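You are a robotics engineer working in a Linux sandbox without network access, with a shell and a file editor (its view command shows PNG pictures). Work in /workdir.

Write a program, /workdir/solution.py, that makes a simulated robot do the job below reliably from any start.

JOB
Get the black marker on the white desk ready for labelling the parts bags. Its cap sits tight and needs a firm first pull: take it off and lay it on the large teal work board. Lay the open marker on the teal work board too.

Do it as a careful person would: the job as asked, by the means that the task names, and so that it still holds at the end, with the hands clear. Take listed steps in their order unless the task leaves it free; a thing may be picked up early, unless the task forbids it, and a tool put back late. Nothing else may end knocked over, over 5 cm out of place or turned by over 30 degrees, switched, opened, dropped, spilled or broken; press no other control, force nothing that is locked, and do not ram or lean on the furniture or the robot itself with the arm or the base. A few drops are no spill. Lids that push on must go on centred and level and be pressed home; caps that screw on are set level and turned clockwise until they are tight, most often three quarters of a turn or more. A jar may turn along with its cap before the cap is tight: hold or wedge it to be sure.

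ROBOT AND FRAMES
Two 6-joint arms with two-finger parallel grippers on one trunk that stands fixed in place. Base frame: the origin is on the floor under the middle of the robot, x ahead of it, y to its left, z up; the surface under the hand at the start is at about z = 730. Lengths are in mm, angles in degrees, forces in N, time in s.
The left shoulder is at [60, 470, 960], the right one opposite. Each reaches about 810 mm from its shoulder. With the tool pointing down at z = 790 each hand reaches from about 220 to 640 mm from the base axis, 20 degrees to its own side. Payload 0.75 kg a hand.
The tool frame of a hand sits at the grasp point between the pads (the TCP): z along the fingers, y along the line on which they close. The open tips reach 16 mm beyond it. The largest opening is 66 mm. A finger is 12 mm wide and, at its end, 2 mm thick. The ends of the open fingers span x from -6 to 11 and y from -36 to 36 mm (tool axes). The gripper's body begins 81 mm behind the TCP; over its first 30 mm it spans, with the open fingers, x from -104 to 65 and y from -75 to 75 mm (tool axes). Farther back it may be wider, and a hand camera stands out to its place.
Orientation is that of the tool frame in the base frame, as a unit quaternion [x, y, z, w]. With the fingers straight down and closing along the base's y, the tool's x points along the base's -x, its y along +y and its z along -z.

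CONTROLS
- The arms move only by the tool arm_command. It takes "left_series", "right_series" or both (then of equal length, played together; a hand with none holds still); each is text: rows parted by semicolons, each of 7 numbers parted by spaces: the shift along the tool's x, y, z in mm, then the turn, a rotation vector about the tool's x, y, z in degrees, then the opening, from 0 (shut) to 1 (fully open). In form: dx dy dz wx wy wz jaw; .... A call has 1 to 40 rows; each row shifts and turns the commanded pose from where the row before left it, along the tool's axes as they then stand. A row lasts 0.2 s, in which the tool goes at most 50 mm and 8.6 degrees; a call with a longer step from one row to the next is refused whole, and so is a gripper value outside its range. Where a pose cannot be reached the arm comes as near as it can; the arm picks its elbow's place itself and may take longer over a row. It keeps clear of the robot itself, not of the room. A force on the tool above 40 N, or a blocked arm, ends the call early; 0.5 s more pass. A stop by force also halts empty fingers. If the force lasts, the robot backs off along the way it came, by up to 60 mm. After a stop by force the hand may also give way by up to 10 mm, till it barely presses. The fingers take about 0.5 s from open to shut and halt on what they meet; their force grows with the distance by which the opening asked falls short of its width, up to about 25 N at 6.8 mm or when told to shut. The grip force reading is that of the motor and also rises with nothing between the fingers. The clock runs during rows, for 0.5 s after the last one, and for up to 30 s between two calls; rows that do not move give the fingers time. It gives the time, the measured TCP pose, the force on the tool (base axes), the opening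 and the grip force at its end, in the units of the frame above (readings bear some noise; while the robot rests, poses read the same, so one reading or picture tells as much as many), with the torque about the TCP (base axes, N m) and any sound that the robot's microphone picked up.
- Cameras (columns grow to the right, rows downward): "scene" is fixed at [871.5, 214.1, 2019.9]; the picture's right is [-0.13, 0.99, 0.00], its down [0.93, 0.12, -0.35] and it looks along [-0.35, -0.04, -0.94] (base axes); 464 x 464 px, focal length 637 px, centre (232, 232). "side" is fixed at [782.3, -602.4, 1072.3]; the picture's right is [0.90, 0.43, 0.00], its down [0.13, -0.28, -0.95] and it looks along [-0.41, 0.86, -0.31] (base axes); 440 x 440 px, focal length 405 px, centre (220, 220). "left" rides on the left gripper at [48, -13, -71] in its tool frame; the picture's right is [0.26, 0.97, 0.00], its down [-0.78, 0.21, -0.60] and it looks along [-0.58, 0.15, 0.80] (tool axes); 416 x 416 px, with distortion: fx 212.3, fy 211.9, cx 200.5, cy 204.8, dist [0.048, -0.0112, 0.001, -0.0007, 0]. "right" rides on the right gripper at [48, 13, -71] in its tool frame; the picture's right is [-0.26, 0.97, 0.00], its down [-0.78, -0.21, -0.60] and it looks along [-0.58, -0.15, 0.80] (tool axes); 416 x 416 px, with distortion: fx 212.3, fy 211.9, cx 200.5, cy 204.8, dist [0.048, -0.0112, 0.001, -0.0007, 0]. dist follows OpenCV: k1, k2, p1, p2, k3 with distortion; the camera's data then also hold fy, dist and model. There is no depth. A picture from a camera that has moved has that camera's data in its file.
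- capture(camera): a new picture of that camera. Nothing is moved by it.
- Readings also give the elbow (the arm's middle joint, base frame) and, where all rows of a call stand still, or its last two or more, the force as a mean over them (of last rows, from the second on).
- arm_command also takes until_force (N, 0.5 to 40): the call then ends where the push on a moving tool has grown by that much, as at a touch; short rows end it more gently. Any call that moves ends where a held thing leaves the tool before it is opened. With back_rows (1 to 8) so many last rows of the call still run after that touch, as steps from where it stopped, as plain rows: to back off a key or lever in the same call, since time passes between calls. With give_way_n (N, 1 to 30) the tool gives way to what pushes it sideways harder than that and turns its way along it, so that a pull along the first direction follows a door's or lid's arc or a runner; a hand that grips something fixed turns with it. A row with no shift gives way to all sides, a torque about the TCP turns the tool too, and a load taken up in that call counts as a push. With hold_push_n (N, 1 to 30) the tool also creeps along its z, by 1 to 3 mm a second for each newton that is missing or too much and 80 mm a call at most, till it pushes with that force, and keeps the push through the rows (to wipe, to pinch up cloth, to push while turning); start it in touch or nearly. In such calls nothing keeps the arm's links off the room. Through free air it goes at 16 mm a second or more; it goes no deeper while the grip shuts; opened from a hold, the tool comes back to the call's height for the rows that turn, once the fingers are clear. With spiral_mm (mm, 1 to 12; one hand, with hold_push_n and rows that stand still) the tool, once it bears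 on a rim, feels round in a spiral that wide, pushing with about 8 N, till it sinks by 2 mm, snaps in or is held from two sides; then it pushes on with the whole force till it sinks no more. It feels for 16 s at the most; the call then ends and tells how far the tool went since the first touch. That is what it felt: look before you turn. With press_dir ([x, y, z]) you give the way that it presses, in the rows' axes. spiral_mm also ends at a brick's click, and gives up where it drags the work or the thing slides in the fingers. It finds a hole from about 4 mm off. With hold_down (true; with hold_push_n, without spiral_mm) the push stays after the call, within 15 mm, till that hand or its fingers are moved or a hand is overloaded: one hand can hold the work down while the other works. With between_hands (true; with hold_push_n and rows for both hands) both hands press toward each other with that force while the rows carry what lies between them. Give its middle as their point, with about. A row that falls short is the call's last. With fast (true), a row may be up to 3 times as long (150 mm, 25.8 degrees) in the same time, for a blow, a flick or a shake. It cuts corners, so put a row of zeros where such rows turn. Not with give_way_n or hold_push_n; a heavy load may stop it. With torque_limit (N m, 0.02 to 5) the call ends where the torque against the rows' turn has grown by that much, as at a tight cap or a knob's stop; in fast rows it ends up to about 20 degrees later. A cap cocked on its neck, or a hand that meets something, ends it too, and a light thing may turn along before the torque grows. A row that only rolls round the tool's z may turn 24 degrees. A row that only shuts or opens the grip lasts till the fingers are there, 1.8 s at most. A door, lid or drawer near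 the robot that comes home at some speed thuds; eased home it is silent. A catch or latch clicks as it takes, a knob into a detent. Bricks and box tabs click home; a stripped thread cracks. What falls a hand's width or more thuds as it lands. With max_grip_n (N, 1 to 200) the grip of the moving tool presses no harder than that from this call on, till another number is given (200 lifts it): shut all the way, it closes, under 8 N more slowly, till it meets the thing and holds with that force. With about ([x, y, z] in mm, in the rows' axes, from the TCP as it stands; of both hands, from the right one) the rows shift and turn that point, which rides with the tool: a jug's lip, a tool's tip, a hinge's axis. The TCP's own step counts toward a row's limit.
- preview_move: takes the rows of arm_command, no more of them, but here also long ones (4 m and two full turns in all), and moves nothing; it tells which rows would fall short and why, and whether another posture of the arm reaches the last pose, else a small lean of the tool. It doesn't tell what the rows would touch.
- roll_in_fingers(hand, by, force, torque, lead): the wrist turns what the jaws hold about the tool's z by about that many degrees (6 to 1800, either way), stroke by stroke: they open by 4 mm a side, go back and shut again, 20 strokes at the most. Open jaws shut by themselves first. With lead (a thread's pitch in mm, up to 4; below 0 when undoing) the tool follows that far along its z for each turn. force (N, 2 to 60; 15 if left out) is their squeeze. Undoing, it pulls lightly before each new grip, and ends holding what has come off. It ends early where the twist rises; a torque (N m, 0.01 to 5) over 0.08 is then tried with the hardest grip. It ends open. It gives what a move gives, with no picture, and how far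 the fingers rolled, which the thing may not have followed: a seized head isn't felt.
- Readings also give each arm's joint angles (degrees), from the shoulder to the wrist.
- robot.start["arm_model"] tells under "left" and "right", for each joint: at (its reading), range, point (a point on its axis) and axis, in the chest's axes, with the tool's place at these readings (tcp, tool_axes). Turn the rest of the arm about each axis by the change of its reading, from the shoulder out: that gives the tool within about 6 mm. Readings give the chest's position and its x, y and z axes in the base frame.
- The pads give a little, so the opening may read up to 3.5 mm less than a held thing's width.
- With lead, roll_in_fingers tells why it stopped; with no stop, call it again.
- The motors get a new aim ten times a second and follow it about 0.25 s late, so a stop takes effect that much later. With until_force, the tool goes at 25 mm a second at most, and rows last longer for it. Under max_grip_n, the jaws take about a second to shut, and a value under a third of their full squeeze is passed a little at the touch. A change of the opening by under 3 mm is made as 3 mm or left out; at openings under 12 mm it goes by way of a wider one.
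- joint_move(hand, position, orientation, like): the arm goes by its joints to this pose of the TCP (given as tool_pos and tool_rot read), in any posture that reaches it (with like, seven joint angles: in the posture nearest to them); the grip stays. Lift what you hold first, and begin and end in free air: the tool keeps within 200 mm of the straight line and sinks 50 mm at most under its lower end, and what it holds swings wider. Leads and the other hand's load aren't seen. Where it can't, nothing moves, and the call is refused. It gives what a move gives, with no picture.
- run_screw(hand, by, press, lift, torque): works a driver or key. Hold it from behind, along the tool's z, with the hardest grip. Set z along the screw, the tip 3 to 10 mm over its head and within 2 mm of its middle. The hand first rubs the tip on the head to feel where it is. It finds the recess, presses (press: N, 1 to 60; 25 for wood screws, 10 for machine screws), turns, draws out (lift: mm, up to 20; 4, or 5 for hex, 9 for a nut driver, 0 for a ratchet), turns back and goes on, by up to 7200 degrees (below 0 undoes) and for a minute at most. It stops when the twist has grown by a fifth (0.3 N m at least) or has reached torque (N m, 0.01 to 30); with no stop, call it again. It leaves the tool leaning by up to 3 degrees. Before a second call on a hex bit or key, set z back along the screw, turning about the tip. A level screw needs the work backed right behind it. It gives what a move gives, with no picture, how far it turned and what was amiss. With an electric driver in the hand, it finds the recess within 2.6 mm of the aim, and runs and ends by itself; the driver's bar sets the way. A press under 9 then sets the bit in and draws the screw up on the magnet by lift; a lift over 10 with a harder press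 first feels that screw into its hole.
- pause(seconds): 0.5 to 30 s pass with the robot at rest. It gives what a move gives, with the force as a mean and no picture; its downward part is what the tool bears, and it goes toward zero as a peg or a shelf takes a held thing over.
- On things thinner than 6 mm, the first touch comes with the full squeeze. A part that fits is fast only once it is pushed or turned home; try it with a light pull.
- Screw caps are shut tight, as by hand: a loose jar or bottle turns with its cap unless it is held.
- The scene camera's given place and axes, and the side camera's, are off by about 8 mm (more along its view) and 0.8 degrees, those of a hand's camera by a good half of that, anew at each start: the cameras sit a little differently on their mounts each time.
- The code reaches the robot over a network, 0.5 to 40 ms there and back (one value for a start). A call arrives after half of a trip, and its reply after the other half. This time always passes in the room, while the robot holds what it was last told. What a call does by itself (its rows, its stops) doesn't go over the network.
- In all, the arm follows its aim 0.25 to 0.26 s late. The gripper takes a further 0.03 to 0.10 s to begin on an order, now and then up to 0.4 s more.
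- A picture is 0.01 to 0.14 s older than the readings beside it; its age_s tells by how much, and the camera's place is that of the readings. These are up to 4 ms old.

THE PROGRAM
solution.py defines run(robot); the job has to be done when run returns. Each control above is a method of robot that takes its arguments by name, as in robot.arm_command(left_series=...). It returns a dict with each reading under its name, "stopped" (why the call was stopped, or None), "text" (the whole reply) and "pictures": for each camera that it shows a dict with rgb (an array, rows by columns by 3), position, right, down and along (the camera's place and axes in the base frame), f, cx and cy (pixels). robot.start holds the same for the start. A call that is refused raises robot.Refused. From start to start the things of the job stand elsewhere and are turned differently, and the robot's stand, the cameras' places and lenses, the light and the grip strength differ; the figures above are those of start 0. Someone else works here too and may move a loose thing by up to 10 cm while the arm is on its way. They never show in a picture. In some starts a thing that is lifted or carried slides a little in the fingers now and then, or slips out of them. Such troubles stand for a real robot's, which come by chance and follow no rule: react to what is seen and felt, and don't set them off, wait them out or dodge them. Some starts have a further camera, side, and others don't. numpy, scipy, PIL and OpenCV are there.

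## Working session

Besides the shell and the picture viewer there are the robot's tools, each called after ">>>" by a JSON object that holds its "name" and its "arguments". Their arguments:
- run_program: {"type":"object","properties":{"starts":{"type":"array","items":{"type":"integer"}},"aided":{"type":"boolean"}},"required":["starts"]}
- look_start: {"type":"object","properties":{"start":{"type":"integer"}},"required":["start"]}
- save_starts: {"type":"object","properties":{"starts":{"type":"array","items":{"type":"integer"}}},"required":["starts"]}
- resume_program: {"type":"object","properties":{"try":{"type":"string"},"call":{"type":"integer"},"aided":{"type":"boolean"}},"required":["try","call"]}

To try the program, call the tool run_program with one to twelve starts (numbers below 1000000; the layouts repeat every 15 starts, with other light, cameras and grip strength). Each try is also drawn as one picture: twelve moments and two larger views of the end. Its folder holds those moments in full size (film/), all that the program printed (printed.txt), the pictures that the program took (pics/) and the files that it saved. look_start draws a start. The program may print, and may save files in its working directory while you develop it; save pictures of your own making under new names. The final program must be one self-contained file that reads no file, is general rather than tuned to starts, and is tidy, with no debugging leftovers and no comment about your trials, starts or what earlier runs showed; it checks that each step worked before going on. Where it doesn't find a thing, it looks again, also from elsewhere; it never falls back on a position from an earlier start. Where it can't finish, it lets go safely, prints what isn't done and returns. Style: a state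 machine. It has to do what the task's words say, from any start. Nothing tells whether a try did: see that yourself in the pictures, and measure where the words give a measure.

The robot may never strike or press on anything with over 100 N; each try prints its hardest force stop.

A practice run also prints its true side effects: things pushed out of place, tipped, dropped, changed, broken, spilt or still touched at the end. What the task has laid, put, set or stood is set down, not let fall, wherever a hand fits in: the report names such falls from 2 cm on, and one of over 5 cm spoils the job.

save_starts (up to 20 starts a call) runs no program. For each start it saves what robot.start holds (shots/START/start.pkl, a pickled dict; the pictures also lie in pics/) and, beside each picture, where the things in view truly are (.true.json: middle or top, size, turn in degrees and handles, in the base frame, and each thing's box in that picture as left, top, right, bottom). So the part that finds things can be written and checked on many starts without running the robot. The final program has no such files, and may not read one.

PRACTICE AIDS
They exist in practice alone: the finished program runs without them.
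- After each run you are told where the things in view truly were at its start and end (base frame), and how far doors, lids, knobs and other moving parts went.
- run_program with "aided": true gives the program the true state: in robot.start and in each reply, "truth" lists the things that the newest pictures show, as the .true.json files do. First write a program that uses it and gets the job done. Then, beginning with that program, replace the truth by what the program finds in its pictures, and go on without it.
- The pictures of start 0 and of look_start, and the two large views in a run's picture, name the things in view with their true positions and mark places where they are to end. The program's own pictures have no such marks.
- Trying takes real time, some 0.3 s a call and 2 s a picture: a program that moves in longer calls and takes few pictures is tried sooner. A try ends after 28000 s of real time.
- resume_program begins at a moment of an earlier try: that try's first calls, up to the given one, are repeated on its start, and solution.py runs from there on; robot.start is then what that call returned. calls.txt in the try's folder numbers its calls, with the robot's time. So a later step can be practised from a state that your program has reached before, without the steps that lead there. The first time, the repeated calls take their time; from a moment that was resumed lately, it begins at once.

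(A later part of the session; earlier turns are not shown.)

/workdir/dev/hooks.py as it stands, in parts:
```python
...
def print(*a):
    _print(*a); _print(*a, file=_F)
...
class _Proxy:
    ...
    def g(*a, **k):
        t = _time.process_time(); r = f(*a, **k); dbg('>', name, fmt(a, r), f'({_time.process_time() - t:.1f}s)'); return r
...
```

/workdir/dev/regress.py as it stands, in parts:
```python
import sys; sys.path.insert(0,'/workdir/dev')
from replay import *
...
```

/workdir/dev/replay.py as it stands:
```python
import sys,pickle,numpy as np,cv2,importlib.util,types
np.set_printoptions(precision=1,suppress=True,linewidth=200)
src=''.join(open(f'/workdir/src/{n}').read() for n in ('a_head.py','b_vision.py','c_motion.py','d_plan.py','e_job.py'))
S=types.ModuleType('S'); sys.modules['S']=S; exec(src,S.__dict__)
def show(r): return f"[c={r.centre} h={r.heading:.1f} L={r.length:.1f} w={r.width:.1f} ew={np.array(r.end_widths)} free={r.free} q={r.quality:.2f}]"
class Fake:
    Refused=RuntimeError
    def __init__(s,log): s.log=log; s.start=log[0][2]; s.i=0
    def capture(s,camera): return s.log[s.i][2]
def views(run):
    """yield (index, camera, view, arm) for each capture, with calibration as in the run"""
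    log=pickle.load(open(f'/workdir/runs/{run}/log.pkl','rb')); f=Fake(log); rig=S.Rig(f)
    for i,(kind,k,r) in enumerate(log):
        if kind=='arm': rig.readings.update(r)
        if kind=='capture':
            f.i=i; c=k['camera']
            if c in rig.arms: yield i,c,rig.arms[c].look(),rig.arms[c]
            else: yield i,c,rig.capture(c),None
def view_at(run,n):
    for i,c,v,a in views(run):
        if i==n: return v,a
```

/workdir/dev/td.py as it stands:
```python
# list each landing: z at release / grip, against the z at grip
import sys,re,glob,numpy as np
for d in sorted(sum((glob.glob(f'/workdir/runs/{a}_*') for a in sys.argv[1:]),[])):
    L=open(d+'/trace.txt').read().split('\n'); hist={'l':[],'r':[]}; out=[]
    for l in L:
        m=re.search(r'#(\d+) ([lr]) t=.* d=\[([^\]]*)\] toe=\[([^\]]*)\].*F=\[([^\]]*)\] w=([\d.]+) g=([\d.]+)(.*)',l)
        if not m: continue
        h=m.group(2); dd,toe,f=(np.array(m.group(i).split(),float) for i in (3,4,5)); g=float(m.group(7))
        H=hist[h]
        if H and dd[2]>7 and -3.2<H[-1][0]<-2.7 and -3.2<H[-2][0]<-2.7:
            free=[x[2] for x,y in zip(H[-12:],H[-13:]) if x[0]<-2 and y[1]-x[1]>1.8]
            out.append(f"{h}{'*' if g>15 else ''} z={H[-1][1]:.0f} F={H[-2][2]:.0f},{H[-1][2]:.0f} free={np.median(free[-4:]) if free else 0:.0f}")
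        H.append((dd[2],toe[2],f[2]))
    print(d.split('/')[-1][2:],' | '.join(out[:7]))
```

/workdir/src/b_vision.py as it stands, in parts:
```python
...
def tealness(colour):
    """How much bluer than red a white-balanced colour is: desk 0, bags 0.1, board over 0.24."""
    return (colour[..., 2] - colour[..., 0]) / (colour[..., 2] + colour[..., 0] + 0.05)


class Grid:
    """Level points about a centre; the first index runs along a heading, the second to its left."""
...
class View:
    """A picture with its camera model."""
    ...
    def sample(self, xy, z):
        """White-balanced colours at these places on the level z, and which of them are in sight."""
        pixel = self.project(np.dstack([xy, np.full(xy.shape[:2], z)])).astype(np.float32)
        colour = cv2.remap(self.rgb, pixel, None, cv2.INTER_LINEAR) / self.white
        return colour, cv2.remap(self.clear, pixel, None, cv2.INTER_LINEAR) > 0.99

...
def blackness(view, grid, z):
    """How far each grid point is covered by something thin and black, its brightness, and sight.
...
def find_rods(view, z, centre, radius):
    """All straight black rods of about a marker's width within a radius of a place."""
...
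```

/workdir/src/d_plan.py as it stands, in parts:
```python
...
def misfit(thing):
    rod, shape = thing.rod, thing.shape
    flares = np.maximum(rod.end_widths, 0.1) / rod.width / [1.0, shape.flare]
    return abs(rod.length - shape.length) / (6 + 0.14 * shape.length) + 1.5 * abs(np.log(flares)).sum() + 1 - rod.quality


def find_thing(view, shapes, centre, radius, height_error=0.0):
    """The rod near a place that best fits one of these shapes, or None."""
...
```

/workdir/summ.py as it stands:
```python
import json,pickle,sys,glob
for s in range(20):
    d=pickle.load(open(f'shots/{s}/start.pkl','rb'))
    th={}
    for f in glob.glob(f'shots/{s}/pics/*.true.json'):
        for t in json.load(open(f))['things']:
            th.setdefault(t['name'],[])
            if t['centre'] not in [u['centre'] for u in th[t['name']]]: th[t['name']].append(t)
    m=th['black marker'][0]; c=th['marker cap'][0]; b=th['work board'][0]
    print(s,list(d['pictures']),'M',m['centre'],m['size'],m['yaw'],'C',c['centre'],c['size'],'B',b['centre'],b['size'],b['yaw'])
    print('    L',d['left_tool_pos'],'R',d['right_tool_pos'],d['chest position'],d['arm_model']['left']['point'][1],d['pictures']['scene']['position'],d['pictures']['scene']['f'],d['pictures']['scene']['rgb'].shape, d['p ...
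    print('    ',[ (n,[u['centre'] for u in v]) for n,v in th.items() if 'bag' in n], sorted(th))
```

>>> {"name": "run_program", "arguments": {"starts": [18,19,20,21,22,23]}}

```text
start 18: the program ran to its end; ended at 120 s after 138 calls; force stops 0; side effects: none; picture: runs/010_start18/film.png
truly, at the start (base frame, mm): black marker middle [441.0, -36.0, 735.0], turned 0.0 degrees; work board middle [668.0, 136.0, 736.0], turned 94.0 degrees; open plastic bag middle [550.0, 305.0, 789.0]; small plastic bag middle [558.0, 198.0, 744.0]; small plastic bag middle [563.0, 115.0, 744.0]; marker cap middle [441.0, 22.0, 736.0], turned 0.0 degrees; remote back cover middle [580.0, -185.0, 742.0], turned 170.0 degrees; car remote middle [587.0, -186.0, 735.0], turned 170.0 degrees; bag of spare parts middle [752.0, 278.0, 771.0]; remote back cover middle [610.0, -275.0, 742.0], turned -170.0 degrees; car remote middle [617.0, -274.0, 735.0], turned -170.0 degrees; remote back cover middle [675.0, -165.0, 742.0], turned 94.0 degrees; new remote shell middle [675.0, -172.0, 735.0], turned 94.0 degrees; plastic job tag middle [682.0, -280.0, 731.0], turned -94.0 degrees; coin cell middle [542.0, -415.0, 736.0], turned -90.0 degrees; coin cell middle [539.0, -445.0, 736.0], turned -90.0 degrees
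truly, at the end (base frame, mm): black marker middle [567.0, -7.0, 747.0], turned -24.0 degrees; work board middle [672.0, 138.0, 736.0], turned 94.0 degrees; open plastic bag middle [553.0, 306.0, 789.0]; small plastic bag middle [561.0, 199.0, 744.0]; coin cell middle [542.0, -415.0, 736.0], turned -90.0 degrees; coin cell middle [539.0, -445.0, 736.0], turned -90.0 degrees; cell tray middle [540.0, -445.0, 733.0], turned 90.0 degrees; remote back cover middle [580.0, -185.0, 742.0], turned 170.0 degrees; car remote middle [587.0, -186.0, 735.0], turned 170.0 degrees; remote back cover middle [610.0, -275.0, 742.0], turned -170.0 degrees; coin cell middle [542.0, -475.0, 736.0], turned -90.0 degrees; car remote middle [617.0, -274.0, 735.0], turned -170.0 degrees; small plastic bag middle [567.0, 116.0, 744.0]; marker cap middle [537.0, 38.0, 748.0], turned 28.0 degrees; plastic job tag middle [682.0, -280.0, 731.0], turned -94.0 degrees; signal tester button middle [686.0, -375.0, 755.0], slid to -0.0 (shut 0.0, open 2.0)
truly, parts that move: signal tester button slides from 0 (shut) to 2 (open) mm: -0 at the start, -0 to -0 on the way, -0 at the end
SURVEY
INSPECT
GRIP_BARREL
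GRIP_CAP
PULL
LAY_CAP
LAY_MARKER
SURVEY
Done: the cap and the open marker lie on the work board.

start 19: the program ran to its end; ended at 118 s after 138 calls; force stops 0; side effects: none; picture: runs/010_start19/film.png
truly, at the start (base frame, mm): black marker middle [441.0, 14.0, 735.0], turned 0.0 degrees; work board middle [688.0, 178.0, 736.0], turned 89.0 degrees; marker cap middle [441.0, 72.0, 736.0], turned 0.0 degrees; open plastic bag middle [550.0, 355.0, 789.0]; small plastic bag middle [558.0, 248.0, 744.0]; small plastic bag middle [563.0, 165.0, 744.0]; remote back cover middle [580.0, -135.0, 742.0], turned 170.0 degrees; car remote middle [587.0, -136.0, 735.0], turned 170.0 degrees; remote back cover middle [610.0, -225.0, 742.0], turned -170.0 degrees; car remote middle [617.0, -224.0, 735.0], turned -170.0 degrees; coin cell middle [542.0, -365.0, 736.0], turned -90.0 degrees; remote back cover middle [675.0, -115.0, 742.0], turned 94.0 degrees; new remote shell middle [675.0, -122.0, 735.0], turned 94.0 degrees; cell tray middle [540.0, -395.0, 733.0], turned 90.0 degrees; plastic job tag middle [682.0, -230.0, 731.0], turned -94.0 degrees
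truly, at the end (base frame, mm): black marker middle [569.0, 59.0, 747.0], turned -29.0 degrees; work board middle [688.0, 178.0, 736.0], turned 89.0 degrees; open plastic bag middle [550.0, 355.0, 789.0]; coin cell middle [542.0, -365.0, 736.0], turned -90.0 degrees; small plastic bag middle [558.0, 248.0, 744.0]; cell tray middle [540.0, -395.0, 733.0], turned 90.0 degrees; small plastic bag middle [563.0, 165.0, 744.0]; remote back cover middle [610.0, -225.0, 742.0], turned -170.0 degrees; remote back cover middle [580.0, -135.0, 742.0], turned 170.0 degrees; car remote middle [617.0, -224.0, 735.0], turned -170.0 degrees; marker cap middle [537.0, 78.0, 748.0], turned 28.0 degrees; car remote middle [587.0, -136.0, 735.0], turned 170.0 degrees; signal tester button middle [686.0, -325.0, 755.0], slid to -0.0 (shut 0.0, open 2.0); signal tester middle [680.0, -325.0, 741.0], turned -90.0 degrees; plastic job tag middle [682.0, -230.0, 731.0], turned -94.0 degrees; remote back cover middle [675.0, -115.0, 742.0], turned 94.0 degrees
truly, parts that move: signal tester button slides from 0 (shut) to 2 (open) mm: -0 at the start, -0 to -0 on the way, -0 at the end
SURVEY
INSPECT
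GRIP_BARREL
GRIP_CAP
PULL
LAY_CAP
LAY_MARKER
SURVEY
Done: the cap and the open marker lie on the work board.

start 20: the program ran to its end; ended at 121 s after 138 calls; force stops 0; side effects: none; picture: runs/010_start20/film.png
truly, at the start (base frame, mm): black marker middle [391.0, 64.0, 735.0], turned 0.0 degrees; work board middle [638.0, 228.0, 736.0], turned 89.0 degrees; marker cap middle [391.0, 123.0, 736.0], turned 0.0 degrees; open plastic bag middle [500.0, 405.0, 789.0]; remote back cover middle [530.0, -85.0, 742.0], turned 170.0 degrees; small plastic bag middle [508.0, 298.0, 744.0]; car remote middle [537.0, -86.0, 735.0], turned 170.0 degrees; small plastic bag middle [513.0, 215.0, 744.0]; remote back cover middle [560.0, -175.0, 742.0], turned -170.0 degrees; car remote middle [567.0, -174.0, 735.0], turned -170.0 degrees; remote back cover middle [625.0, -65.0, 742.0], turned 94.0 degrees; new remote shell middle [626.0, -72.0, 735.0], turned 94.0 degrees; coin cell middle [492.0, -315.0, 736.0], turned -90.0 degrees; coin cell middle [489.0, -345.0, 736.0], turned -90.0 degrees; cell tray middle [490.0, -345.0, 733.0], turned 90.0 degrees; plastic job tag middle [632.0, -180.0, 731.0], turned -94.0 degrees
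truly, at the end (base frame, mm): black marker middle [519.0, 90.0, 747.0], turned -25.0 degrees; work board middle [638.0, 228.0, 736.0], turned 89.0 degrees; coin cell middle [492.0, -315.0, 736.0], turned -90.0 degrees; open plastic bag middle [500.0, 405.0, 789.0]; coin cell middle [489.0, -345.0, 736.0], turned -90.0 degrees; cell tray middle [490.0, -345.0, 733.0], turned 90.0 degrees; small plastic bag middle [508.0, 298.0, 744.0]; small plastic bag middle [513.0, 215.0, 744.0]; marker cap middle [484.0, 138.0, 748.0], turned 34.0 degrees; remote back cover middle [560.0, -175.0, 742.0], turned -170.0 degrees; car remote middle [567.0, -174.0, 735.0], turned -170.0 degrees; remote back cover middle [530.0, -85.0, 742.0], turned 170.0 degrees; remote shell middle [557.0, -469.0, 741.0], turned 176.0 degrees; car remote middle [537.0, -86.0, 735.0], turned 170.0 degrees; cell tester middle [615.0, -365.0, 742.0], turned -90.0 degrees; signal tester button middle [636.0, -275.0, 755.0], slid to -0.0 (shut 0.0, open 2.0)
truly, parts that move: signal tester button slides from 0 (shut) to 2 (open) mm: -0 at the start, -0 to -0 on the way, -0 at the end
SURVEY
INSPECT
GRIP_BARREL
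GRIP_CAP
PULL
LAY_CAP
LAY_MARKER
SURVEY
Done: the cap and the open marker lie on the work board.

start 21: the program ran to its end; ended at 124 s after 140 calls; force stops 0; side effects: none; picture: runs/010_start21/film.png
truly, at the start (base frame, mm): black marker middle [391.0, 14.0, 735.0], turned 0.0 degrees; work board middle [638.0, 178.0, 736.0], turned 89.0 degrees; open plastic bag middle [500.0, 355.0, 789.0]; remote back cover middle [530.0, -135.0, 742.0], turned 170.0 degrees; car remote middle [537.0, -136.0, 735.0], turned 170.0 degrees; small plastic bag middle [508.0, 248.0, 744.0]; small plastic bag middle [513.0, 165.0, 744.0]; marker cap middle [391.0, 73.0, 736.0], turned 0.0 degrees; remote back cover middle [560.0, -225.0, 742.0], turned -170.0 degrees; car remote middle [567.0, -224.0, 735.0], turned -170.0 degrees; remote back cover middle [625.0, -115.0, 742.0], turned 94.0 degrees; new remote shell middle [626.0, -122.0, 735.0], turned 94.0 degrees; plastic job tag middle [632.0, -230.0, 731.0], turned -94.0 degrees; coin cell middle [492.0, -365.0, 736.0], turned -90.0 degrees; plastic job tag middle [679.0, -218.0, 731.0], turned -87.0 degrees; coin cell middle [489.0, -395.0, 736.0], turned -90.0 degrees
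truly, at the end (base frame, mm): black marker middle [516.0, 43.0, 747.0], turned -24.0 degrees; work board middle [642.0, 180.0, 736.0], turned 89.0 degrees; open plastic bag middle [502.0, 357.0, 789.0]; small plastic bag middle [511.0, 250.0, 744.0]; coin cell middle [492.0, -365.0, 736.0], turned -90.0 degrees; coin cell middle [489.0, -395.0, 736.0], turned -90.0 degrees; cell tray middle [490.0, -395.0, 733.0], turned 90.0 degrees; small plastic bag middle [517.0, 167.0, 744.0]; coin cell middle [492.0, -425.0, 736.0], turned -90.0 degrees; remote back cover middle [560.0, -225.0, 742.0], turned -170.0 degrees; car remote middle [567.0, -224.0, 735.0], turned -170.0 degrees; marker cap middle [492.0, 81.0, 748.0], turned 35.0 degrees; remote back cover middle [530.0, -135.0, 742.0], turned 170.0 degrees; car remote middle [537.0, -136.0, 735.0], turned 170.0 degrees; signal tester middle [630.0, -325.0, 741.0], turned -90.0 degrees; cell tester middle [615.0, -415.0, 742.0], turned -90.0 degrees
truly, parts that move: cell tester button slides from 0 (shut) to 2 (open) mm: -0 at the start, -0 to -0 on the way, -0 at the end
SURVEY
INSPECT
GRIP_BARREL
GRIP_CAP
PULL
LAY_CAP
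LAY_MARKER
SURVEY
Done: the cap and the open marker lie on the work board.

start 22: the program ran to its end; ended at 474 s after 384 calls; force stops 0; side effects: none; picture: runs/010_start22/film.png
truly, at the start (base frame, mm): black marker middle [441.0, 14.0, 735.0], turned 0.0 degrees; work board middle [688.0, 178.0, 736.0], turned 89.0 degrees; open plastic bag middle [550.0, 355.0, 789.0]; small plastic bag middle [558.0, 248.0, 744.0]; marker cap middle [441.0, 72.0, 736.0], turned 0.0 degrees; small plastic bag middle [563.0, 165.0, 744.0]; remote back cover middle [580.0, -135.0, 742.0], turned 170.0 degrees; car remote middle [587.0, -136.0, 735.0], turned 170.0 degrees; remote back cover middle [610.0, -225.0, 742.0], turned -170.0 degrees; car remote middle [617.0, -224.0, 735.0], turned -170.0 degrees; bag of spare parts middle [750.0, 328.0, 772.0]; remote back cover middle [675.0, -115.0, 742.0], turned 94.0 degrees; new remote shell middle [675.0, -122.0, 735.0], turned 94.0 degrees; coin cell middle [542.0, -365.0, 736.0], turned -90.0 degrees; plastic job tag middle [682.0, -230.0, 731.0], turned -94.0 degrees; coin cell middle [539.0, -395.0, 736.0], turned -90.0 degrees
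truly, at the end (base frame, mm): black marker middle [517.0, 18.0, 747.0], turned -13.0 degrees; work board middle [688.0, 178.0, 736.0], turned 89.0 degrees; open plastic bag middle [550.0, 355.0, 789.0]; coin cell middle [542.0, -365.0, 736.0], turned -90.0 degrees; coin cell middle [539.0, -395.0, 736.0], turned -90.0 degrees; cell tray middle [540.0, -395.0, 733.0], turned 90.0 degrees; small plastic bag middle [558.0, 248.0, 744.0]; coin cell middle [542.0, -425.0, 736.0], turned -90.0 degrees; small plastic bag middle [563.0, 165.0, 744.0]; remote back cover middle [610.0, -225.0, 742.0], turned -170.0 degrees; remote back cover middle [580.0, -135.0, 742.0], turned 170.0 degrees; car remote middle [617.0, -224.0, 735.0], turned -170.0 degrees; marker cap middle [542.0, 88.0, 748.0], turned 36.0 degrees; car remote middle [587.0, -136.0, 735.0], turned 170.0 degrees; signal tester middle [680.0, -325.0, 741.0], turned -90.0 degrees; signal tester button middle [686.0, -325.0, 755.0], slid to -0.0 (shut 0.0, open 2.0)
truly, parts that move: signal tester button slides from 0 (shut) to 2 (open) mm: -0 at the start, -0 to -0 on the way, -0 at the end
SURVEY
INSPECT
GRIP_BARREL
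GRIP_CAP
PULL
LAY_CAP
LAY_MARKER
Setback: the marker left the right hand
RECOVER
SURVEY
Setback: the marker is not to be seen
RECOVER
SURVEY
Setback: the marker is not to be seen
RECOVER
SURVEY
Setback: the marker is not to be seen
RECOVER
SURVEY
Setback: the marker is not to be seen
RECOVER
SURVEY
Setback: the marker is not to be seen
RECOVER
SURVEY
Setback: the marker is not to be seen
RECOVER
SURVEY
Setback: the marker is not to be seen
RECOVER
SURVEY
Setback: the marker is not to be seen
RECOVER
SURVEY
Setback: the marker is not to be seen
RECOVER
SURVEY
Setback: the marker is not to be seen
RECOVER
SURVEY
Setback: the marker is not to be seen
RECOVER
Not done: laying the open marker on the board

start 23: the program ran to its end; ended at 132 s after 149 calls; force stops 0; side effects: none; picture: runs/010_start23/film.png
truly, at the start (base frame, mm): black marker middle [391.0, 64.0, 735.0], turned 0.0 degrees; work board middle [638.0, 228.0, 736.0], turned 89.0 degrees; remote back cover middle [530.0, -85.0, 742.0], turned 170.0 degrees; car remote middle [537.0, -86.0, 735.0], turned 170.0 degrees; open plastic bag middle [500.0, 405.0, 789.0]; remote back cover middle [560.0, -175.0, 742.0], turned -170.0 degrees; car remote middle [567.0, -174.0, 735.0], turned -170.0 degrees; small plastic bag middle [508.0, 298.0, 744.0]; marker cap middle [391.0, 122.0, 736.0], turned 0.0 degrees; remote back cover middle [625.0, -65.0, 742.0], turned 94.0 degrees; new remote shell middle [625.0, -72.0, 735.0], turned 94.0 degrees; small plastic bag middle [513.0, 215.0, 744.0]; coin cell middle [492.0, -315.0, 736.0], turned -90.0 degrees; plastic job tag middle [632.0, -180.0, 731.0], turned -94.0 degrees; coin cell middle [489.0, -345.0, 736.0], turned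 -90.0 degrees; cell tray middle [490.0, -345.0, 733.0], turned 90.0 degrees
truly, at the end (base frame, mm): black marker middle [516.0, 84.0, 747.0], turned -25.0 degrees; work board middle [639.0, 229.0, 736.0], turned 89.0 degrees; open plastic bag middle [500.0, 405.0, 789.0]; coin cell middle [492.0, -315.0, 736.0], turned -90.0 degrees; small plastic bag middle [508.0, 299.0, 744.0]; cell tray middle [490.0, -345.0, 733.0], turned 90.0 degrees; small plastic bag middle [513.0, 215.0, 744.0]; remote back cover middle [560.0, -175.0, 742.0], turned -170.0 degrees; car remote middle [567.0, -174.0, 735.0], turned -170.0 degrees; remote back cover middle [530.0, -85.0, 742.0], turned 170.0 degrees; remote shell middle [557.0, -469.0, 741.0], turned 176.0 degrees; car remote middle [537.0, -86.0, 735.0], turned 170.0 degrees; cell tester middle [615.0, -365.0, 742.0], turned -90.0 degrees; signal tester button middle [636.0, -275.0, 755.0], slid to -0.0 (shut 0.0, open 2.0); signal tester middle [630.0, -275.0, 741.0], turned -90.0 degrees; plastic job tag middle [632.0, -180.0, 731.0], turned -94.0 degrees
truly, parts that move: cell tester button slides from 0 (shut) to 2 (open) mm: -0 at the start, -0 to -0 on the way, -0 at the end; signal tester button slides from 0 (shut) to 2 (open) mm: -0 at the start, -0 to -0 on the way, -0 at the end
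SURVEY
INSPECT
GRIP_BARREL
GRIP_CAP
PULL
LAY_CAP
LAY_MARKER
SURVEY
Done: the cap and the open marker lie on the work board.
```

```bash
cd /workdir; awk '/^LAY_MARKER/{f=1} /^Setback: the marker is not/{if(f) exit} f' runs/010_start22/trace.txt | cut -c1-190 | head -50; ls runs/010_start22/pics | grep png | sed -n '10,24p'; python3 dev/td.py 010;  python3 dev/summ.py 010 | cut -c1-300
```

```text
LAY_MARKER
    # 109 capture scene log 109
    > align ('right', array([-14., -14.])) (0.3s)
    > best_spot ('right', 35.0, Spot(toe=array([560.,   8.]), heading=59.910271945467315, merit=27.034941148235266)) (0.1s)
    #110 r t=94.3 d=[ 4.9  3.8 17.6] toe=[447.3 -57.2 758.1] h=85.4 ln=36.8 rl=1.7 F=[-0.2 -0.9 -9.1] w=8.4 g=26.2 
    #111 r t=95.0 d=[-0.1 -0.1 11.5] toe=[450.2 -55.4 774.1] h=85.9 ln=37.3 rl=2.4 F=[10.4  9.3 -9.3] w=8.4 g=26.1 
    #112 r t=95.7 d=[-1.  -0.8 -4. ] toe=[449.7 -55.3 774.2] h=85.8 ln=37.3 rl=2.2 F=[ 8.8  6.8 -8. ] w=8.4 g=26.1 
    #113 r t=96.4 d=[-1.  -0.7 -4. ] toe=[449.5 -54.9 774.7] h=86.0 ln=37.5 rl=2.3 F=[ 8.3  7.2 -3.8] w=8.4 g=25.5 
    #114 r t=97.2 d=[-1.  -0.7 -4. ] toe=[449.9 -54.8 774.8] h=85.8 ln=37.5 rl=2.2 F=[ 7.7  4.5 -1.6] w=8.4 g=26.4 
    #115 r t=97.9 d=[-1.  -0.7 -4. ] toe=[449.3 -54.8 774.6] h=85.6 ln=37.5 rl=2.0 F=[5.  3.6 0. ] w=8.4 g=26.5 
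    #116 r t=98.6 d=[-1.  -0.8 -3.9] toe=[448.4 -55.  773.9] h=85.4 ln=37.4 rl=1.8 F=[-2.7 -2.5  1.8] w=8.4 g=25.7 
    #117 r t=99.3 d=[-1.  -0.7 -4. ] toe=[449.  -54.9 774. ] h=85.8 ln=37.6 rl=2.0 F=[5.4 2.9 4.2] w=8.4 g=26.2 
    #118 r t=100.0 d=[-1.  -0.8 -3.9] toe=[447.8 -56.7 768.2] h=85.3 ln=37.1 rl=1.5 F=[-5.2 -3.9  4.8] w=8.4 g=25.9 
    #119 r t=101.0 d=[17.5  9.2  0.8] toe=[461.4 -49.  765.4] h=81.6 ln=38.1 rl=-0.1 F=[-14.1  -9.3   5.5] w=8.4 g=26.3 
    #120 r t=101.9 d=[17.1  9.1  4.2] toe=[479.4 -39.5 770.5] h=77.7 ln=39.4 rl=-0.4 F=[-12.8 -11.3   6.1] w=8.4 g=26.2 
    #121 r t=102.8 d=[17.   9.7 -0.9] toe=[496.3 -29.8 768.5] h=74.0 ln=38.8 rl=-0.1 F=[-14.8 -11.5   5.7] w=8.4 g=26.2 
    #122 r t=104.5 d=[17.   9.7  1.1] toe=[516.1 -19.1 770.6] h=70.6 ln=38.9 rl=0.3 F=[-4.7 -4.3  0.3] w=0.0 g=20.3 stopped in row 2 (right hand): the held thing left the tool; the commanded
Setback: the marker left the right hand
RECOVER
    #123 r t=105.7 d=[0. 0. 0.] toe=[516.1 -19.2 770.7] h=70.6 ln=38.9 rl=0.3 F=[-5.7 -2.7  0.7] w=6.1 g=0.0 
    #124 r t=106.8 d=[0. 0. 0.] toe=[516.2 -19.2 770.7] h=70.7 ln=38.8 rl=0.3 F=[-5.4 -3.5 -0.6] w=31.9 g=0.1 
    #125 r t=107.5 d=[1.1 0.8 4.8] toe=[515.8 -18.8 771. ] h=70.9 ln=38.9 rl=0.2 F=[ 7.3  6.4 -3.6] w=31.9 g=0.2 
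    #126 r t=108.3 d=[1.  0.8 4.5] toe=[516.2 -19.3 769.7] h=70.3 ln=39.1 rl=0.3 F=[14.7 10.4 -5.8] w=31.9 g=0.1 
    #127 r t=109.0 d=[1.3 1.  5.7] toe=[515.4 -20.6 769.1] h=70.1 ln=38.5 rl=0.0 F=[ 1.   1.1 -6.9] w=31.9 g=0.1 
    #128 r t=109.8 d=[1.4 1.1 6.4] toe=[515.1 -20.1 770.8] h=70.2 ln=38.7 rl=0.0 F=[ 0.7  0.8 -8.7] w=31.9 g=0.1 
    #129 r t=110.5 d=[1.  0.8 4.7] toe=[516.4 -18.6 775.8] h=70.6 ln=39.1 rl=0.3 F=[ 5.2  3.6 -7.8] w=31.9 g=0.1 
    #130 r t=111.6 d=[-0.1 -0.3 64.2] toe=[517.  -18.6 839.6] h=70.6 ln=39.4 rl=0.3 F=[-2.3 -1.2 -8.8] w=66.1 g=0.0 
SURVEY
    #131 r t=114.7 d=[-133.3 -266.7   99.5] toe=[ 332.7 -284.2  892.5] h=89.9 ln=16.6 rl=1.2 F=[11.9  6.6 -3.3] w=66.1 g=0.1 
    # 132 capture scene log 132
    > find_thing None (1.0s)
    #133 l t=119.8 d=[ 178.1 -295.5   40.6] toe=[517.2 -16.  885.6] h=-90.1 ln=34.0 rl=-0.0 F=[-26.5  21.3  -2.2] w=66.1 g=0.0 
    # 134 capture left log 134
    > find_thing None (0.3s)
    #135 l t=122.0 d=[-90.9  -3.2   6.2] toe=[426.2 -20.2 873. ] h=-88.9 ln=34.2 rl=1.4 F=[ 17.2 -16.6  -2.3] w=66.1 g=0.1 
    # 136 capture left log 136
    > find_thing None (0.2s)
    #137 l t=123.9 d=[ 90.4 141.5  14.5] toe=[512.4 119.5 891.7] h=-90.0 ln=35.5 rl=0.2 F=[ 19.9 -10.1  -3.2] w=66.1 g=0.0 
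    # 138 capture left log 138
    > find_thing None (0.3s)
    #139 l t=126.9 d=[-125.9 -249.1   -1.6] toe=[ 387.3 -123.4  902.4] h=-90.9 ln=35.1 rl=-1.1 F=[-16.6  24.4  -1.8] w=66.1 g=0.1 
    # 140 capture left log 140
    > find_thing None (0.2s)
    #141 l t=129.7 d=[ -3.3 214.3 -11.6] toe=[383.6  83.7 877.3] h=-90.1 ln=34.7 rl=0.7 F=[ 13.3 -10.6  -3.1] w=66.1 g=0.0 
    # 142 capture left log 142
    > find_thing None (0.3s)
    #143 l t=132.3 d=[-57.8 194.2  38.6] toe=[330.8 287.7 885.3] h=-89.6 ln=16.3 rl=-0.4 F=[12.2 -6.7 -3.6] w=66.1 g=0.0 
    #144 r t=135.7 d=[181.1 258.1  38. ] toe=[516.9 -23.1 893.6] h=90.6 ln=34.5 rl=0.8 F=[-24.2 -16.5  -2.6] w=66.1 g=0.1 
    # 145 capture right log 145
    > find_thing None (0.3s)
033_left.png
051_left.png
070_scene.png
086_left.png
094_left.png
122_left.png
125_scene.png
151_scene.png
153_left.png
156_left.png
158_left.png
160_left.png
163_left.png
166_right.png
169_right.png
0_start18 r z=730 F=15,16 free=5 | l z=725 F=11,12 free=7 | l* z=740 F=9,10 free=6 | r* z=742 F=9,11 free=5
0_start19 r z=740 F=10,14 free=5 | l z=737 F=13,17 free=4 | l* z=750 F=8,10 free=5 | r* z=749 F=9,12 free=6
0_start20 r z=732 F=14,14 free=6 | l z=732 F=16,20 free=6 | l* z=744 F=8,10 free=6 | r* z=748 F=10,10 free=6
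0_start21 r z=731 F=9,10 free=7 | l z=724 F=10,14 free=8 | l* z=738 F=9,12 free=6 | r* z=745 F=9,10 free=6
0_start22 r z=737 F=12,12 free=5 | l z=735 F=12,14 free=5 | l* z=747 F=9,11 free=6
0_start23 r z=727 F=12,13 free=5 | l z=728 F=10,14 free=8 | l* z=746 F=9,11 free=6 | r* z=740 F=8,11 free=5
010_start18 Fmax 24 pop 15 top {'lPULL': 16, 'rPULL': 21, 'lLAY_C': 33, 'rLAY_M': 33} B[3,-1] B[3,2] C[3,-4] C[-3,-2] C[-3,-1] []
010_start19 Fmax 31 pop 20 top {'lPULL': 16, 'rPULL': 18, 'lLAY_C': 32, 'rLAY_M': 33} B[1,-8] B[3,1] C[-6,-4] C[3,10] C[4,0] []
010_start20 Fmax 30 pop 23 top {'lPULL': 18, 'rPULL': 18, 'lLAY_C': 34, 'rLAY_M': 34} B[-4,-4] B[-1,2] C[-4,-5] C[2,0] C[4,-3] []
010_start21 Fmax 26 pop 18 top {'lPULL': 17, 'rPULL': 21, 'lLAY_C': 34, 'rLAY_M': 34} B[0,-2] B[0,1] C[-8,3] C[-5,-4] C[-3,-2] []
010_start22 Fmax 34 pop 19 top {'lPULL': 19, 'rPULL': 16, 'lLAY_C': 35, 'rLAY_M': 37} B[2,-14] B[2,2] C[-10,-12] C[-2,5] C[1,-1] [('122', 'stopped in row 2 (right hand): the held thing left the tool;')]
010_start23 Fmax 27 pop 18 top {'lPULL': 18, 'rPULL': 18, 'lLAY_C': 35, 'rLAY_M': 34} B[-1,5] B[0,3] C[6,-8] C[-4,-2] C[-1,-1] []
```

```bash
cd /workdir && python3 - <<'EOF'
import cv2,numpy as np
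d='runs/010_start22/pics/'
a=cv2.imread(d+'151_scene.png'); b=cv2.imread(d+'153_left.png'); c=cv2.imread(d+'166_right.png')
a=cv2.resize(a[130:330,130:330],(600,600),interpolation=cv2.INTER_CUBIC)
cv2.imwrite('/tmp/a.png',np.hstack([a,cv2.resize(b,(600,600)),cv2.resize(c,(600,600))]))
EOF
```

```text
(no output)
```

View /tmp/a.png

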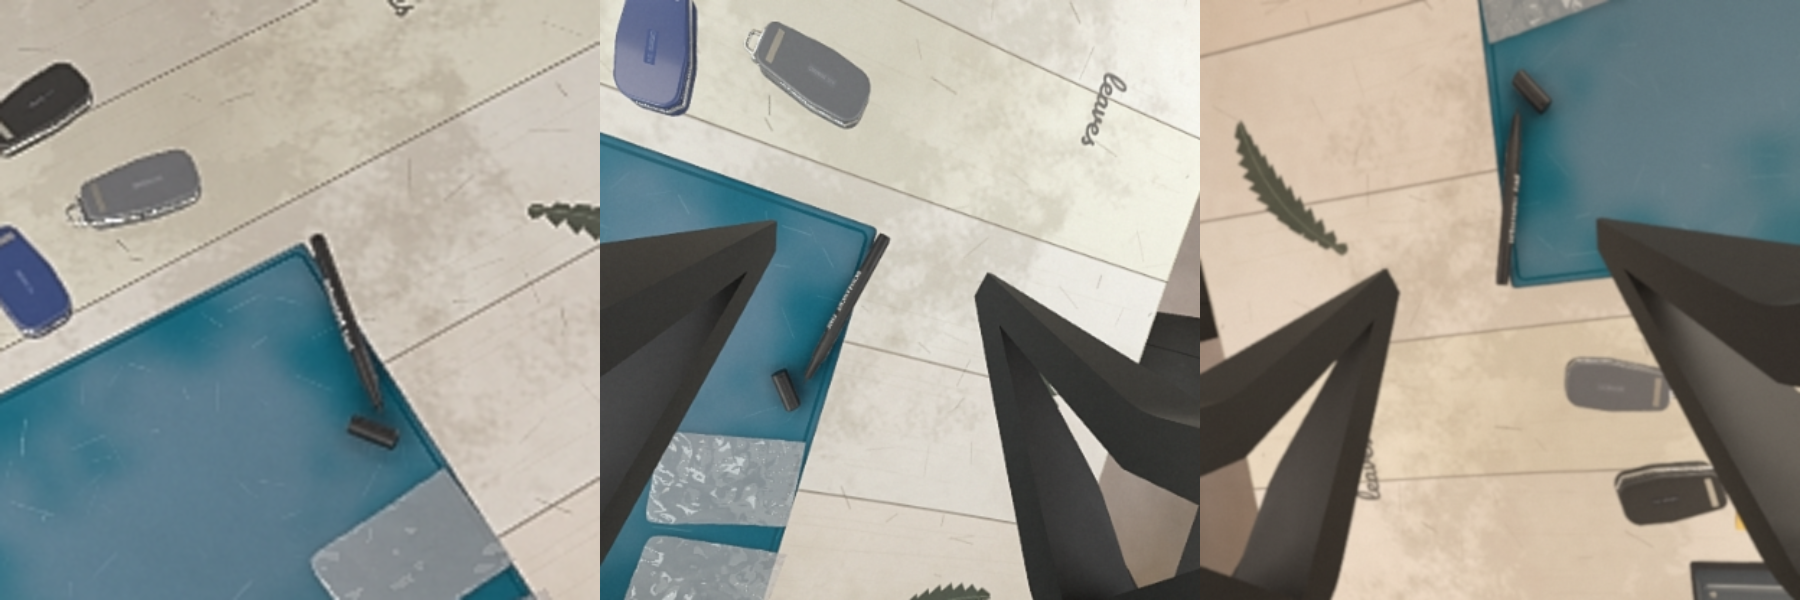

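```bash
cd /workdir && cat > /tmp/t.py <<'EOF'
import sys; sys.path.insert(0,'/workdir/dev')
from replay import *
import os
if not os.path.exists('/tmp/edge.pkl'):
    out=[]
    for i,c,v,a in views('010_start22'):
        if 132<=i<=153: out.append((i,c,v.__dict__.copy(),a.height_error if a else 0))
        if i>153: break
    pickle.dump(out,open('/tmp/edge.pkl','wb'))
tiles=[]
for i,c,d,he in pickle.load(open('/tmp/edge.pkl','rb')):
    v=S.View.__new__(S.View); v.__dict__.update(d)
    z=747.5+he; g=S.Grid((512,25),100,32,0.5,77)
    col,seen=v.sample(g.xy,z); cov=S.blackness(v,g,z)[0]
    t=np.hstack([np.clip(col[...,::-1]*255,0,255),np.dstack([cov*255]*3),np.dstack([np.clip(S.tealness(col)*350,0,255)]*3)]).astype(np.uint8)
    cv2.putText(t,f'{i} {c}',(2,10),0,.4,(0,0,255),1); tiles.append(t)
    print(i,c,[show(r) for r in S.find_rods(v,735.5+he,np.array([512,20.]),100)])
    for sh in (S.OPEN_MARKER,S.CAP):
        t=S.find_thing(v,(sh,),np.array([512,20.]),100,he); print('    ',t and (t.shape.name,show(t.rod),round(t.board_share,2),round(S.misfit(t),2)))
tiles=tiles[:8]
while len(tiles)%4: tiles.append(tiles[0]*0)
cv2.imwrite('/tmp/a.png',np.vstack([np.hstack(tiles[i:i+4]) for i in range(0,len(tiles),4)]))
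EOF
cp /tmp/t.py dev/edge.py; python3 /tmp/t.py | cut -c1-250
```

```text
132 scene ['[c=[553.9  99.2] h=130.7 L=29.0 w=11.8 ew=[12. 12.] free=(True, True) q=0.95]', '[c=[529.1  27.6] h=79.3 L=125.5 w=8.3 ew=[9.6 9.2] free=(True, False) q=0.88]']
     None
     ('cap', '[c=[556.6 103.3] h=130.9 L=28.5 w=11.7 ew=[11.9 11.9] free=(True, True) q=0.97]', 1.0, np.float64(0.23))
134 left ['[c=[554.1  85.4] h=124.8 L=31.0 w=12.6 ew=[12.7 12.5] free=(True, True) q=0.98]', '[c=[522.3  10.5] h=73.8 L=132.0 w=9.2 ew=[9.7 9.1] free=(True, False) q=0.96]']
     None
     ('cap', '[c=[553.   80.5] h=125.0 L=29.5 w=12.1 ew=[12.2 12. ] free=(True, True) q=0.98]', 1.0, np.float64(0.09))
136 left []
     None
     None
138 left ['[c=[550.9  78.1] h=125.3 L=33.0 w=12.5 ew=[12.7 12.6] free=(True, True) q=0.97]', '[c=[518.4   0.4] h=74.6 L=140.5 w=9.5 ew=[10.2  9. ] free=(True, False) q=0.96]']
     None
     ('cap', '[c=[549.7  80.2] h=125.5 L=31.5 w=12.0 ew=[12.2 12.1] free=(True, True) q=0.98]', 1.0, np.float64(0.2))
140 left []
     None
     None
142 left ['[c=[533.3  -1.6] h=75.2 L=144.0 w=13.8 ew=[11.9  9.1] free=(False, False) q=0.93]']
     None
     None
145 right ['[c=[524.6  40.5] h=73.6 L=139.0 w=8.6 ew=[8.6 9.4] free=(True, False) q=0.98]']
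     None
     None
147 right ['[c=[540.2  45.5] h=70.1 L=101.0 w=13.3 ew=[9.7 8.9] free=(False, False) q=0.94]', '[c=[571.7 103. ] h=120.7 L=35.0 w=15.7 ew=[15.7 15.9] free=(True, True) q=0.97]']
     None
     ('cap', '[c=[565.1  96.6] h=120.8 L=33.0 w=14.9 ew=[15.  15.1] free=(True, True) q=0.97]', 1.0, np.float64(0.34))
149 right ['[c=[536.8  19.8] h=74.3 L=93.0 w=8.9 ew=[9.4 8.9] free=(True, False) q=0.98]']
     None
     None
151 right ['[c=[541.9  -5.1] h=70.0 L=92.0 w=9.8 ew=[ 7.7 14.4] free=(True, False) q=0.84]']
     None
     None
153 right []
     None
     None
```

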